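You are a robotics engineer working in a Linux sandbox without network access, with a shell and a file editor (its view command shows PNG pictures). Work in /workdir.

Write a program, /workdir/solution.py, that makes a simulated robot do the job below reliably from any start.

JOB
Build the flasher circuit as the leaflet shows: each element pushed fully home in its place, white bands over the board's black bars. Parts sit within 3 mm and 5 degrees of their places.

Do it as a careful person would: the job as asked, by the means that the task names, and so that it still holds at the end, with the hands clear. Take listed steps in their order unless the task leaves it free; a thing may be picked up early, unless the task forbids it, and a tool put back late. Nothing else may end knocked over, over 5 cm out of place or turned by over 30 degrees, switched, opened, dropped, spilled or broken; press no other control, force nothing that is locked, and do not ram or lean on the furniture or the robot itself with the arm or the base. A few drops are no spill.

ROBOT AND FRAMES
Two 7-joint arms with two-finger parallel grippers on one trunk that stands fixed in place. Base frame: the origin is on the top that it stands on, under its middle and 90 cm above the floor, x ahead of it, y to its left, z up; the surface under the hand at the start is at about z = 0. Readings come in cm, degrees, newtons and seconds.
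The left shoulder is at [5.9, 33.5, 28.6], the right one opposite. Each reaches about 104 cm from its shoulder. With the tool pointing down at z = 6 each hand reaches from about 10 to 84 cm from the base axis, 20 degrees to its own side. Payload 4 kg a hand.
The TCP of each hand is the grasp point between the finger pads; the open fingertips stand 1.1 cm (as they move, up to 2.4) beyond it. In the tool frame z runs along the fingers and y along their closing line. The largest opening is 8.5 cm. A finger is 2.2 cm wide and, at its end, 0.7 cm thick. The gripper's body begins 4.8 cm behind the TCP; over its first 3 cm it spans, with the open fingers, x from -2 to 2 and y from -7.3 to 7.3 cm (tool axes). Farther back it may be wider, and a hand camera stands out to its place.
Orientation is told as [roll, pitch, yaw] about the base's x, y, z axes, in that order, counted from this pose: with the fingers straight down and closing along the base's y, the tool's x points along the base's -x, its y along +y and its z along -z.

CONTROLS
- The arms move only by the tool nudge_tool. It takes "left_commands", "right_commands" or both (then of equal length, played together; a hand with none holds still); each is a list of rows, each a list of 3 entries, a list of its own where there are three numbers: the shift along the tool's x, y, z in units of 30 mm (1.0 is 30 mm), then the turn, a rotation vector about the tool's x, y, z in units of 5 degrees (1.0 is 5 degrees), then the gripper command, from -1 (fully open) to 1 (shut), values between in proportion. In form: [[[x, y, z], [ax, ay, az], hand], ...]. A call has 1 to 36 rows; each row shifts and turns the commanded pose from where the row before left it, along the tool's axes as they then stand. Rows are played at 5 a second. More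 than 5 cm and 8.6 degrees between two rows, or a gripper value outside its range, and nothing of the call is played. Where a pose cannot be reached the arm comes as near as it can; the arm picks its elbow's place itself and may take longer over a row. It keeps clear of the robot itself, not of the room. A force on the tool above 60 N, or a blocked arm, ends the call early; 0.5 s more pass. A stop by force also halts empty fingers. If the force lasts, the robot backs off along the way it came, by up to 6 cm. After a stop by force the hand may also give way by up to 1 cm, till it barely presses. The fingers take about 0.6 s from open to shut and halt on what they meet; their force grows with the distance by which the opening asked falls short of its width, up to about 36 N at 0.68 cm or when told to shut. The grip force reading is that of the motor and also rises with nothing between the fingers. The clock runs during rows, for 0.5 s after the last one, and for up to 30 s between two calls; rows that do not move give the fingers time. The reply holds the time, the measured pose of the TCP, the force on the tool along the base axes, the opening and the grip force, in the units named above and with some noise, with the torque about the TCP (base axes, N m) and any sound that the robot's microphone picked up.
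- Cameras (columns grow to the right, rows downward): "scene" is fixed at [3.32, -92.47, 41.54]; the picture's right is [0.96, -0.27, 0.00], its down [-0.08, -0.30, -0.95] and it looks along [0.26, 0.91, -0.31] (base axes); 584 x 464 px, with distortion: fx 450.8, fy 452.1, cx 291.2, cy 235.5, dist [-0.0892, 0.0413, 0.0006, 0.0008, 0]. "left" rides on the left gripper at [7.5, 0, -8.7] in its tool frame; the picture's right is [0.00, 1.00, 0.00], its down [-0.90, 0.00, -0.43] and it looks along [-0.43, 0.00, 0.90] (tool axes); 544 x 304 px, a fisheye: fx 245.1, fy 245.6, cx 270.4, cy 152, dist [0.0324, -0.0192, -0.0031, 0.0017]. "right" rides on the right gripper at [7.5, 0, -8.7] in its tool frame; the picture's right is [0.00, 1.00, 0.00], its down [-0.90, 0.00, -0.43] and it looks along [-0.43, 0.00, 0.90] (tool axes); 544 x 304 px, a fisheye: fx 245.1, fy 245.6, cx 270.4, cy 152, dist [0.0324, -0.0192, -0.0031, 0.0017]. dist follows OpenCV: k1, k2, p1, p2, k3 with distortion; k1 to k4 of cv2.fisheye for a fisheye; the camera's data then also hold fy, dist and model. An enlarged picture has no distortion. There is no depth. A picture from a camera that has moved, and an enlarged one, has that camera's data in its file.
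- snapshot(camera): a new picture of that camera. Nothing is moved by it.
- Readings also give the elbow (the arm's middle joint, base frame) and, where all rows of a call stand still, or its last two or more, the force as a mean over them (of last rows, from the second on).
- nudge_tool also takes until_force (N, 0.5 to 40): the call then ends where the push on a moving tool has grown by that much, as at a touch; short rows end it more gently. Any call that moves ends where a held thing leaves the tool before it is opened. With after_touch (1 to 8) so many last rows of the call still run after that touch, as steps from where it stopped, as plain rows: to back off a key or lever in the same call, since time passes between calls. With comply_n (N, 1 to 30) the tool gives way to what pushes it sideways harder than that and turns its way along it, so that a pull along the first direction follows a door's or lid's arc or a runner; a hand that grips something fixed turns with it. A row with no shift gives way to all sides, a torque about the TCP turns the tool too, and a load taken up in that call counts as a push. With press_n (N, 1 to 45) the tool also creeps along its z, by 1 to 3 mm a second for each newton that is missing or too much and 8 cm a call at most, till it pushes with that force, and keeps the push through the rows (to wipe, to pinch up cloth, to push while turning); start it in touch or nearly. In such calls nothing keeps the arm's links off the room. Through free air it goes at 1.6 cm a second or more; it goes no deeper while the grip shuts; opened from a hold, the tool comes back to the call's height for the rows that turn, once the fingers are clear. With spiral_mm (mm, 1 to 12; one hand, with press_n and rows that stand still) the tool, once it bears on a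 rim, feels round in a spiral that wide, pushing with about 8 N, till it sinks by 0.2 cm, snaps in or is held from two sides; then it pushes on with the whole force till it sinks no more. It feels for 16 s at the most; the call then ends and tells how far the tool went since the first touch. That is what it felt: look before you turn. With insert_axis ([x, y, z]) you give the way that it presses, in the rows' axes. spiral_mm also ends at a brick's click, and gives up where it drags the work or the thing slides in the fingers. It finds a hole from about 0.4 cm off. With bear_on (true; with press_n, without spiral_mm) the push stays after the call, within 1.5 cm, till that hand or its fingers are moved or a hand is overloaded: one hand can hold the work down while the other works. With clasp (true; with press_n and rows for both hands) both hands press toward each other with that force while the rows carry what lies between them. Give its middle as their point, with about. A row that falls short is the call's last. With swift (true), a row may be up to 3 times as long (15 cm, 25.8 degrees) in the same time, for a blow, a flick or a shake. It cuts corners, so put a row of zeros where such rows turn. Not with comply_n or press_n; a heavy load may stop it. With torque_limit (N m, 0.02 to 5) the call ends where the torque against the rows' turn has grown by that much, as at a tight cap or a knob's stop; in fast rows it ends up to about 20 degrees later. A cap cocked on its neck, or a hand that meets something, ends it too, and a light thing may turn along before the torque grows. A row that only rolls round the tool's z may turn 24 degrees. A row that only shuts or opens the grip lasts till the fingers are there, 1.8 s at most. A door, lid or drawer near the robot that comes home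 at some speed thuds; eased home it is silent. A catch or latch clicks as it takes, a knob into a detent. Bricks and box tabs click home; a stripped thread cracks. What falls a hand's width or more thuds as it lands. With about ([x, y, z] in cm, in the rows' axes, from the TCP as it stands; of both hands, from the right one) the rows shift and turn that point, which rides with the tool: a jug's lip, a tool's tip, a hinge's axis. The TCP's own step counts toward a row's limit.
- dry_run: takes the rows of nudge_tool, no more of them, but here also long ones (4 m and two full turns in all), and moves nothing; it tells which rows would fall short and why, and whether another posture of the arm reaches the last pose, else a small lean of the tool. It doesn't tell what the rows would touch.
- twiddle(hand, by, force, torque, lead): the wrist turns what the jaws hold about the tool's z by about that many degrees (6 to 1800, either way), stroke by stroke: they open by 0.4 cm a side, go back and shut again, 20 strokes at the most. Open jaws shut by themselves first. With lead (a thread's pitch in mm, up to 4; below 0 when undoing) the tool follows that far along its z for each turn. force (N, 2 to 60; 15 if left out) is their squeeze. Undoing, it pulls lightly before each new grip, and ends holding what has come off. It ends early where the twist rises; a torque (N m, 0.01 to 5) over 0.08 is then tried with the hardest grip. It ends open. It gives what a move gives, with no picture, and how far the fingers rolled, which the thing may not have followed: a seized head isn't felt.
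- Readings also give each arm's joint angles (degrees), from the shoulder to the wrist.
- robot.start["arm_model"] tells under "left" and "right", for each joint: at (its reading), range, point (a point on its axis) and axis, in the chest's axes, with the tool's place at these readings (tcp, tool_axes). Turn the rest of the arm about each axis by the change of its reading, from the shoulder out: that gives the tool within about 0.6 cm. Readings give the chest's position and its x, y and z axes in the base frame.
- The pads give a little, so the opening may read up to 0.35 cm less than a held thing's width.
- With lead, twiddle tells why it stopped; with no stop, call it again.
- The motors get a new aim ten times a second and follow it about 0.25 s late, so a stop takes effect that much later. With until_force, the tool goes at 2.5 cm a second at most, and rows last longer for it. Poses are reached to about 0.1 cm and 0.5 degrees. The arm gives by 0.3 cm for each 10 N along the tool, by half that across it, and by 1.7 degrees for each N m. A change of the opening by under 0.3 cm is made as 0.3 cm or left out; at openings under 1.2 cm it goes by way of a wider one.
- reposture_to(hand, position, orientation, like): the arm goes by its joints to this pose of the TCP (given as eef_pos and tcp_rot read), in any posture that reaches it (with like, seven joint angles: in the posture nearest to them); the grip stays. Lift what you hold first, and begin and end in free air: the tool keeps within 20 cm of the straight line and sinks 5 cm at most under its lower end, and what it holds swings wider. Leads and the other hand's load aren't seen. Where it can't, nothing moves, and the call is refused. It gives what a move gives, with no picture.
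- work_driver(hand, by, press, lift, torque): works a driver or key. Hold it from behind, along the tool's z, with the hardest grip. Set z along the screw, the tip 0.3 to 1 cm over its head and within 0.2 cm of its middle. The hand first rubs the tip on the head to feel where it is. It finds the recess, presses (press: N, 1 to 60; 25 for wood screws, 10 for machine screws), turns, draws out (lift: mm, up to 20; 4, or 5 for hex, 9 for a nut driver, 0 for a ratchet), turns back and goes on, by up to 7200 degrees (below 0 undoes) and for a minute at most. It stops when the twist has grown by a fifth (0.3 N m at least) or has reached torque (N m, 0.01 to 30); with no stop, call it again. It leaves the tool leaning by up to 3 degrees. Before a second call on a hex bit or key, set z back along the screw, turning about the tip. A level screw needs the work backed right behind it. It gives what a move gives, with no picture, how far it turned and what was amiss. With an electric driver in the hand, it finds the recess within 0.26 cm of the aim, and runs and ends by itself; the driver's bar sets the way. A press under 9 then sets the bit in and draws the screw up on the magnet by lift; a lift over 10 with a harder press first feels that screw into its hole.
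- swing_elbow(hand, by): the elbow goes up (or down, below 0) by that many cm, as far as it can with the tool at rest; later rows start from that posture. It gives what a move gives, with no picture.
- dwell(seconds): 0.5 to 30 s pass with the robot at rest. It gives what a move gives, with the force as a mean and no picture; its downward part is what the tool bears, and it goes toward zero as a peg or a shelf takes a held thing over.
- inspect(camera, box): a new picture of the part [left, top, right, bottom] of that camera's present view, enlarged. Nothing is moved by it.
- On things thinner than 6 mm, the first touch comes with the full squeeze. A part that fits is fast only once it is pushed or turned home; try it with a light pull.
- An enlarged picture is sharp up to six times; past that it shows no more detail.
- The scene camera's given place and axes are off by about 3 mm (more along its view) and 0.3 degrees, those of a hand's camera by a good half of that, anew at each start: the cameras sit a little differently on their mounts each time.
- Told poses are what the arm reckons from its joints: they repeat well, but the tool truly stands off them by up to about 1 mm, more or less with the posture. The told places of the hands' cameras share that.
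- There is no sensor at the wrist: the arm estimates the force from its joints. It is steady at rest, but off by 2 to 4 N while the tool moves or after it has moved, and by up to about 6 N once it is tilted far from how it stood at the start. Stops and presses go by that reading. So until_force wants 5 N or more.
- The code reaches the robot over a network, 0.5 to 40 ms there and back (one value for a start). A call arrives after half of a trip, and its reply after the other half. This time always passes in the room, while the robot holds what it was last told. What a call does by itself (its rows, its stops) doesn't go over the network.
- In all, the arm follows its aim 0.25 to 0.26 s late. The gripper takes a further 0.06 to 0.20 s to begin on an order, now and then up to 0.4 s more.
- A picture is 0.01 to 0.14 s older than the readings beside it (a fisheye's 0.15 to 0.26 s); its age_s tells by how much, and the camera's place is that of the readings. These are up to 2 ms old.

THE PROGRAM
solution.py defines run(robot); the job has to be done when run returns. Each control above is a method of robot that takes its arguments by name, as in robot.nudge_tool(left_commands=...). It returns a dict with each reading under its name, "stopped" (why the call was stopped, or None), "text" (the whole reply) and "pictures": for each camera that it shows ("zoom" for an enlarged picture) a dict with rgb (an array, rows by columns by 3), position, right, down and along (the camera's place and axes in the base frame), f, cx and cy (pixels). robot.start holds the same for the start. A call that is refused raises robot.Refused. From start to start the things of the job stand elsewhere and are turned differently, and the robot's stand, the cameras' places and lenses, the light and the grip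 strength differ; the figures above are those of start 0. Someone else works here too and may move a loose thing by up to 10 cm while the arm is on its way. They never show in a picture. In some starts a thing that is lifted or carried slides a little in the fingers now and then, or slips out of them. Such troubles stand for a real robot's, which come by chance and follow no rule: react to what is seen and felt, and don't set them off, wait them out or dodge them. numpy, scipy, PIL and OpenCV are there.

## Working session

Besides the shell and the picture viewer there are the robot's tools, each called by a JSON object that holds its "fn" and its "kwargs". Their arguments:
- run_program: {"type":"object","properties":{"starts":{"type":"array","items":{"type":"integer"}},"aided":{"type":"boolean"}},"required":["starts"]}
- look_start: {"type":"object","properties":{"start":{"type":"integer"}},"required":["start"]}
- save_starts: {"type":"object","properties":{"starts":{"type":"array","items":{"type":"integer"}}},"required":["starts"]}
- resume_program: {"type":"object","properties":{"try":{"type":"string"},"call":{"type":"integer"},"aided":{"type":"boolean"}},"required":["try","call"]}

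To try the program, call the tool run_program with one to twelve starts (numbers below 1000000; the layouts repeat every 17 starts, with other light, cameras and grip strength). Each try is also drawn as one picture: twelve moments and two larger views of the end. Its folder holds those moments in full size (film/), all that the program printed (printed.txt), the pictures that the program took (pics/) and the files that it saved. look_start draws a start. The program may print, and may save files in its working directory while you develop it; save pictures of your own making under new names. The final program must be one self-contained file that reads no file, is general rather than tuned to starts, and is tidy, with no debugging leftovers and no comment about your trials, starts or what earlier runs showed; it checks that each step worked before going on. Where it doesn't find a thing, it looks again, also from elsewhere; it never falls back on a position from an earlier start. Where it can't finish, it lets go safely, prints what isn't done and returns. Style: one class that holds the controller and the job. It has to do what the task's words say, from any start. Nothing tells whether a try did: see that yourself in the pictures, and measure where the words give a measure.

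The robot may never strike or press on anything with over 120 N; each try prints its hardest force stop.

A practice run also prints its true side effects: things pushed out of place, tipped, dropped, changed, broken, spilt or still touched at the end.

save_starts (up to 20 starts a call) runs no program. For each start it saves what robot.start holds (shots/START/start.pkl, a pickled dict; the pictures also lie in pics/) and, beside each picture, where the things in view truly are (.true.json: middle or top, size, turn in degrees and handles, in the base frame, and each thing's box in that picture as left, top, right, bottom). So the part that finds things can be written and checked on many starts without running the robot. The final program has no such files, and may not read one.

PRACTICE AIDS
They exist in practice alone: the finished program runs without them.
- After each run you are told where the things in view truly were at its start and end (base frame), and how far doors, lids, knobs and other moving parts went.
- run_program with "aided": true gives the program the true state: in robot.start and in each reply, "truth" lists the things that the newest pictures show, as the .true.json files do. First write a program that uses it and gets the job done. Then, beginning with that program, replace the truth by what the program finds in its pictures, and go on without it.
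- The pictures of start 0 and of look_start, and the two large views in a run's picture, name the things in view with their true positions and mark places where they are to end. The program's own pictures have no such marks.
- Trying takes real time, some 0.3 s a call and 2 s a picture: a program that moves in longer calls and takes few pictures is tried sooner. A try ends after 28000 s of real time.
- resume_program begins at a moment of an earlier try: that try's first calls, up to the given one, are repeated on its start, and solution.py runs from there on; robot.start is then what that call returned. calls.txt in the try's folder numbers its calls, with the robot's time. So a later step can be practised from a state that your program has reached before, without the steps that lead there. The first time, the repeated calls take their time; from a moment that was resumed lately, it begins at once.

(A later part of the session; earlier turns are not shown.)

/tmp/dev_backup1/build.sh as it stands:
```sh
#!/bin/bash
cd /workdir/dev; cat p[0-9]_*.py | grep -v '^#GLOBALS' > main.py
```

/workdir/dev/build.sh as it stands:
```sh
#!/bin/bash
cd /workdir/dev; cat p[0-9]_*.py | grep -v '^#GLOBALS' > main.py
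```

```bash
cd /workdir; ls dev; wc -l dev/p*.py solution.py; cat dev/mk.sh; cat dev/wrap.py
```

```text
__pycache__
boardmeas.py
build.sh
dbg.py
ed.py
exp1.py
exp2.py
exp3.py
ikpred.py
kin.py
load.py
main.py
main_013.py
meas.py
mini.py
mk.sh
mont.py
mosaic.py
p0_head.py
p1_arm.py
p2_board.py
p3_colour.py
p4_fit.py
p5_scene.py
p6_grasp.py
p7_job.py
redo.py
t1.py
t10.py
t11.py
t12.py
t13.py
t14.py
t2.py
t3.py
t4.py
t5.py
t6.py
t7.py
t8.py
t9.py
viz.py
wrap.py
   201 dev/p0_head.py
   354 dev/p1_arm.py
   217 dev/p2_board.py
    93 dev/p3_colour.py
   232 dev/p4_fit.py
   211 dev/p5_scene.py
   322 dev/p6_grasp.py
   230 dev/p7_job.py
  1970 solution.py
  3830 total
#!/bin/bash
# usage: [DROPS=0.15] [LIMIT=2600] mk.sh [resume.pkl]
cd /workdir/dev; ./build.sh; (echo "import os; os.environ['OMP_NUM_THREADS']=os.environ['OPENBLAS_NUM_THREADS']='1'"; cat main.py wrap.py; echo "RESUME = '$1'; DROPS = ${DROPS:-0}; LIMIT = ${LIMIT:-2400}") > ../solution.py; python3 -m py_compile ../solution.py && python3 -m pyflakes ../solution.py 2>/dev/null | head


# ---- development wrapper ----
import os, pickle, re, time, traceback
cv2.setNumThreads(1)
np.set_printoptions(precision=2, suppress=True, linewidth=200)
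LOG = open('log.txt', 'w', buffering=1)
TRUE = {'plug-in transistor': 'transistor', 'plug-in capacitor': 'capacitor', 'red lamp module': 'red lamp', 'green lamp module': 'green lamp', 'bridging plug': 'link', 'plug-in fuse': 'fuse', 'plug-in diode': 'diode', 'plug-in switch': 'switch'}
RNG = np.random.default_rng(int(os.getcwd().split('start')[-1]))
def log(*a): print(*a, file=LOG)
class Spy:
    def __init__(s, r): s.r = r; s.start = r.start; s.Refused = r.Refused; s.n = 0; s.armed = None; s.truth = r.start.get('truth')
    def __getattr__(s, name):
        f = getattr(s.r, name)
        def call(**kw):
            s.n += 1
            if name == 'nudge_tool' and s.armed and len(kw.get(s.armed[0] + '_commands', [])) > 5:
                key = s.armed[0] + '_commands'; rows = kw[key]; k = RNG.integers(3, len(rows)); g = 1 - (s.armed[1] + 1.2) / 4.25
                kw = {key: rows[:k - 2] + [r[:2] + [g] for r in rows[k - 2:k + 1]] + [[[0, 0, 0], [0, 0, 0], g]] * 2 + [[[0, 0, 0], [0, 0, 0], 1.0]] * 5}
                s.armed = None; log('@', s.n, 't0 INJECT drop at row', k, 'of', len(rows))
            s.last = ' '.join(kw)
            try: r = f(**kw)
            except s.Refused as e:
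                log('  #', s.n, name, 'REFUSED', str(e)[:300]); raise
            if r.get('truth'): s.truth = r['truth']
            if r.get('time', 0) > LIMIT: raise RuntimeError('time limit')
            if name in ('nudge_tool', 'reposture_to'):
                h = kw.get('hand') or ('left' if 'left_commands' in kw else 'right')
                ex = ' | '.join(l for l in r['text'].split('\n') if not re.match(r'(left_|right_|time|chest|right joints|left joints)', l))
                opt = {k: v for k, v in kw.items() if k not in ('hand', 'position', 'orientation', 'like', 'left_commands', 'right_commands', 'insert_axis')}
                log('  #', s.n, name[:3], h[0], len(kw.get(h + '_commands', [])), opt or '', 't%.1f' % r['time'], r[h + '_eef_pos'], r[h + '_tcp_rot'], 'F', r[h + '_wrist_force'], 'gap', r[h + '_finger_gap'], np.round(r[h + '_joint angles']).astype(int), ex[:330])
            else: log('  #', s.n, name, kw)
            return r
        return call
class Dev(Flasher):
    def say(s, *a): log('@', s.robot.n, 't%.0f' % s.state['time'], *a)
    def picture(s, *a, **k):
        v = super().picture(*a, **k); v.n = s.robot.n; v.truth = s.robot.truth; return v
    def dump(s, tag, views=(), **extra):
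        d = {k: v for k, v in vars(s).items() if k not in ('robot', 'outlines', 'state')}
        d['state'] = {k: v for k, v in s.state.items() if k != 'pictures'}
        vs = [{k: ({} if k == 'maps' else x) for k, x in vars(v).items() if k != 'rgb'} for v in views]
        pickle.dump(dict(self=d, views=vs, **extra), open('%s_%04d.pkl' % (tag, s.robot.n), 'wb'))
    def off(s, kind, pose, views):
        T = [e for v in views for e in (v.truth or []) if TRUE.get(e['name'], e['name']) == kind]
        if not T: return ''
        c = pose[:3, 3] - pose[:3, 2] * (0.5 if 'lamp' in kind else 0.75)
        e = min(T[::-1], key=lambda e: round(float(np.linalg.norm(c - e['centre'])), 0))
        return 'err %s tilt %.0f/%d' % (c - e['centre'], np.degrees(np.arccos(np.clip(pose[2, 2], -1, 1))), e['tilt'])
    def survey(s):
        r = super().survey(); s.say('survey', r, len(s.parts), s.board[:2, 3], s.mount); return r
    def recognise(s, views, near=None, within=99.0):
        s.dump('recognise', views, near=near, within=within); super().recognise(views, near, within)
        s.say('recognise', near, len(s.parts), ' | '.join('%s %s m%.2f %s' % (p.kind, p.pose[:3, 3].round(1), p.merit, s.off(p.kind, p.pose, views)) for p in s.parts if not p.seated and (p.merit < 0.65 if near is None else length((p.pose[:3, 3] - near)[:2]) < within)))
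    def clear_hands(s):
        super().clear_hands(); s.dump('fill')
    def fill(s, place):
        s.say('FILL', [p is place for p in s.places].index(True), place.kind, 'cpu %.0f' % time.process_time()); return super().fill(place)
    def plan_grasp(s, part):
        p = super().plan_grasp(part)
        s.say('plan', part.pose[:3, 3], p and '%s %s cost %.1f open %.1f lean %.0f' % (p.hand, p.use, p.cost, p.opening, np.degrees(np.arccos(min(1, -p.tool[2, 2])))))
        if p is None: s.dump('noplan', part=[q is part for q in s.parts].index(True))
        return p
    def refresh(s, part, views):
        s.dump('refresh', views, part=[q is part for q in s.parts].index(True)); n = s.robot.n; r = super().refresh(part, views)
        s.say('refresh', r, n, part.kind, 'm %.2f top %.2f turn %.2f level %d' % (part.merit, part.top_sure, part.turn_sure, part.level), s.off(part.kind, part.pose, views)); return r
    def grab(s, part, plan):
        r = super().grab(part, plan); s.say('grab', r, s.gap(plan.hand)); return r
    def gauge(s, hand, views):
        s.dump('gauge', views, hand=hand); p = s.held[hand]; b = p.in_hand; r = super().gauge(hand, views); d = inverse(b) @ p.in_hand
        s.say('gauge', r, len(views), 'm %.2f top %.2f turn %.2f' % (p.merit, p.top_sure, p.turn_sure), 'moved', p.in_hand[:3, 3] - b[:3, 3], Rotation.from_matrix(d[:3, :3]).as_rotvec(degrees=True).round(1), s.off(p.kind, s.tool(hand) @ p.in_hand, views)); return r
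    def hand_over(s, g):
        r = super().hand_over(g); s.say('hand_over', r); return r
    def socket_error(s, view, place):
        r = super().socket_error(view, place); s.say('socket', r); return r
    def plug_in(s, hand, place):
        r = super().plug_in(hand, place); s.say('plug_in', r, r and place.part.snapped); return r
    def judge(s, place, views):
        s.dump('judge', views, place=[p is place for p in s.places].index(True)); r = super().judge(place, views); p = place.part
        s.say('judge', r, 'm %.2f h %.2f turn %.2f' % (p.merit, getattr(p, 'height', 9), p.turn_sure), s.off(p.kind, p.pose, views)); return r
    def put_down(s, hand):
        super().put_down(hand); s.say('put_down', s.tool(hand)[:3, 3])
    def feel_in(s, hand, goal):
        n = s.robot.n; r = super().feel_in(hand, goal); s.say('feel_in', r, 'spiral' * ('spiral' in s.robot.last), 'h %.2f' % (s.tool(hand)[2, 3] - goal[2, 3])); return r
    def look_over(s):
        s.say('look_over'); super().look_over()
    def follow_board(s, hand):
        super().follow_board(hand); s.say('follow_board', s.board[:2, 3])
    def check_board(s):
        s.say('CHECK'); super().check_board()
    def let_go(s, hand):
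        s.say('let_go', s.gap(hand), s.tool(hand)[:3, 3]); return super().let_go(hand)
    def travel(s, hand, goal, *a, **k):
        s.robot.armed = (hand, s.gap(hand)) if s.holding(hand) and RNG.random() < DROPS else None
        n = s.robot.n; r = super().travel(hand, goal, *a, **k); s.robot.armed = None
        if not r and s.robot.n > n: s.say('travel failed', hand, goal[:3, 3], s.state['stopped'])
        return r
def run(robot):
    spy = Spy(robot)
    try:
        if RESUME:
            d = pickle.load(open(RESUME, 'rb')); start = robot.start
            spy.start = pickle.load(open(os.path.dirname(RESUME) + '/start.pkl', 'rb')); spy.n = int(RESUME[-8:-4])
            f = Dev(spy); vars(f).update(d['self']); f.survey = lambda: True
        else:
            pickle.dump(robot.start, open('start.pkl', 'wb')); f = Dev(spy)
        f.build(); f.say('END cpu %.0f' % time.process_time())
    except Exception:
        log(traceback.format_exc()); print(traceback.format_exc()[-600:])
```

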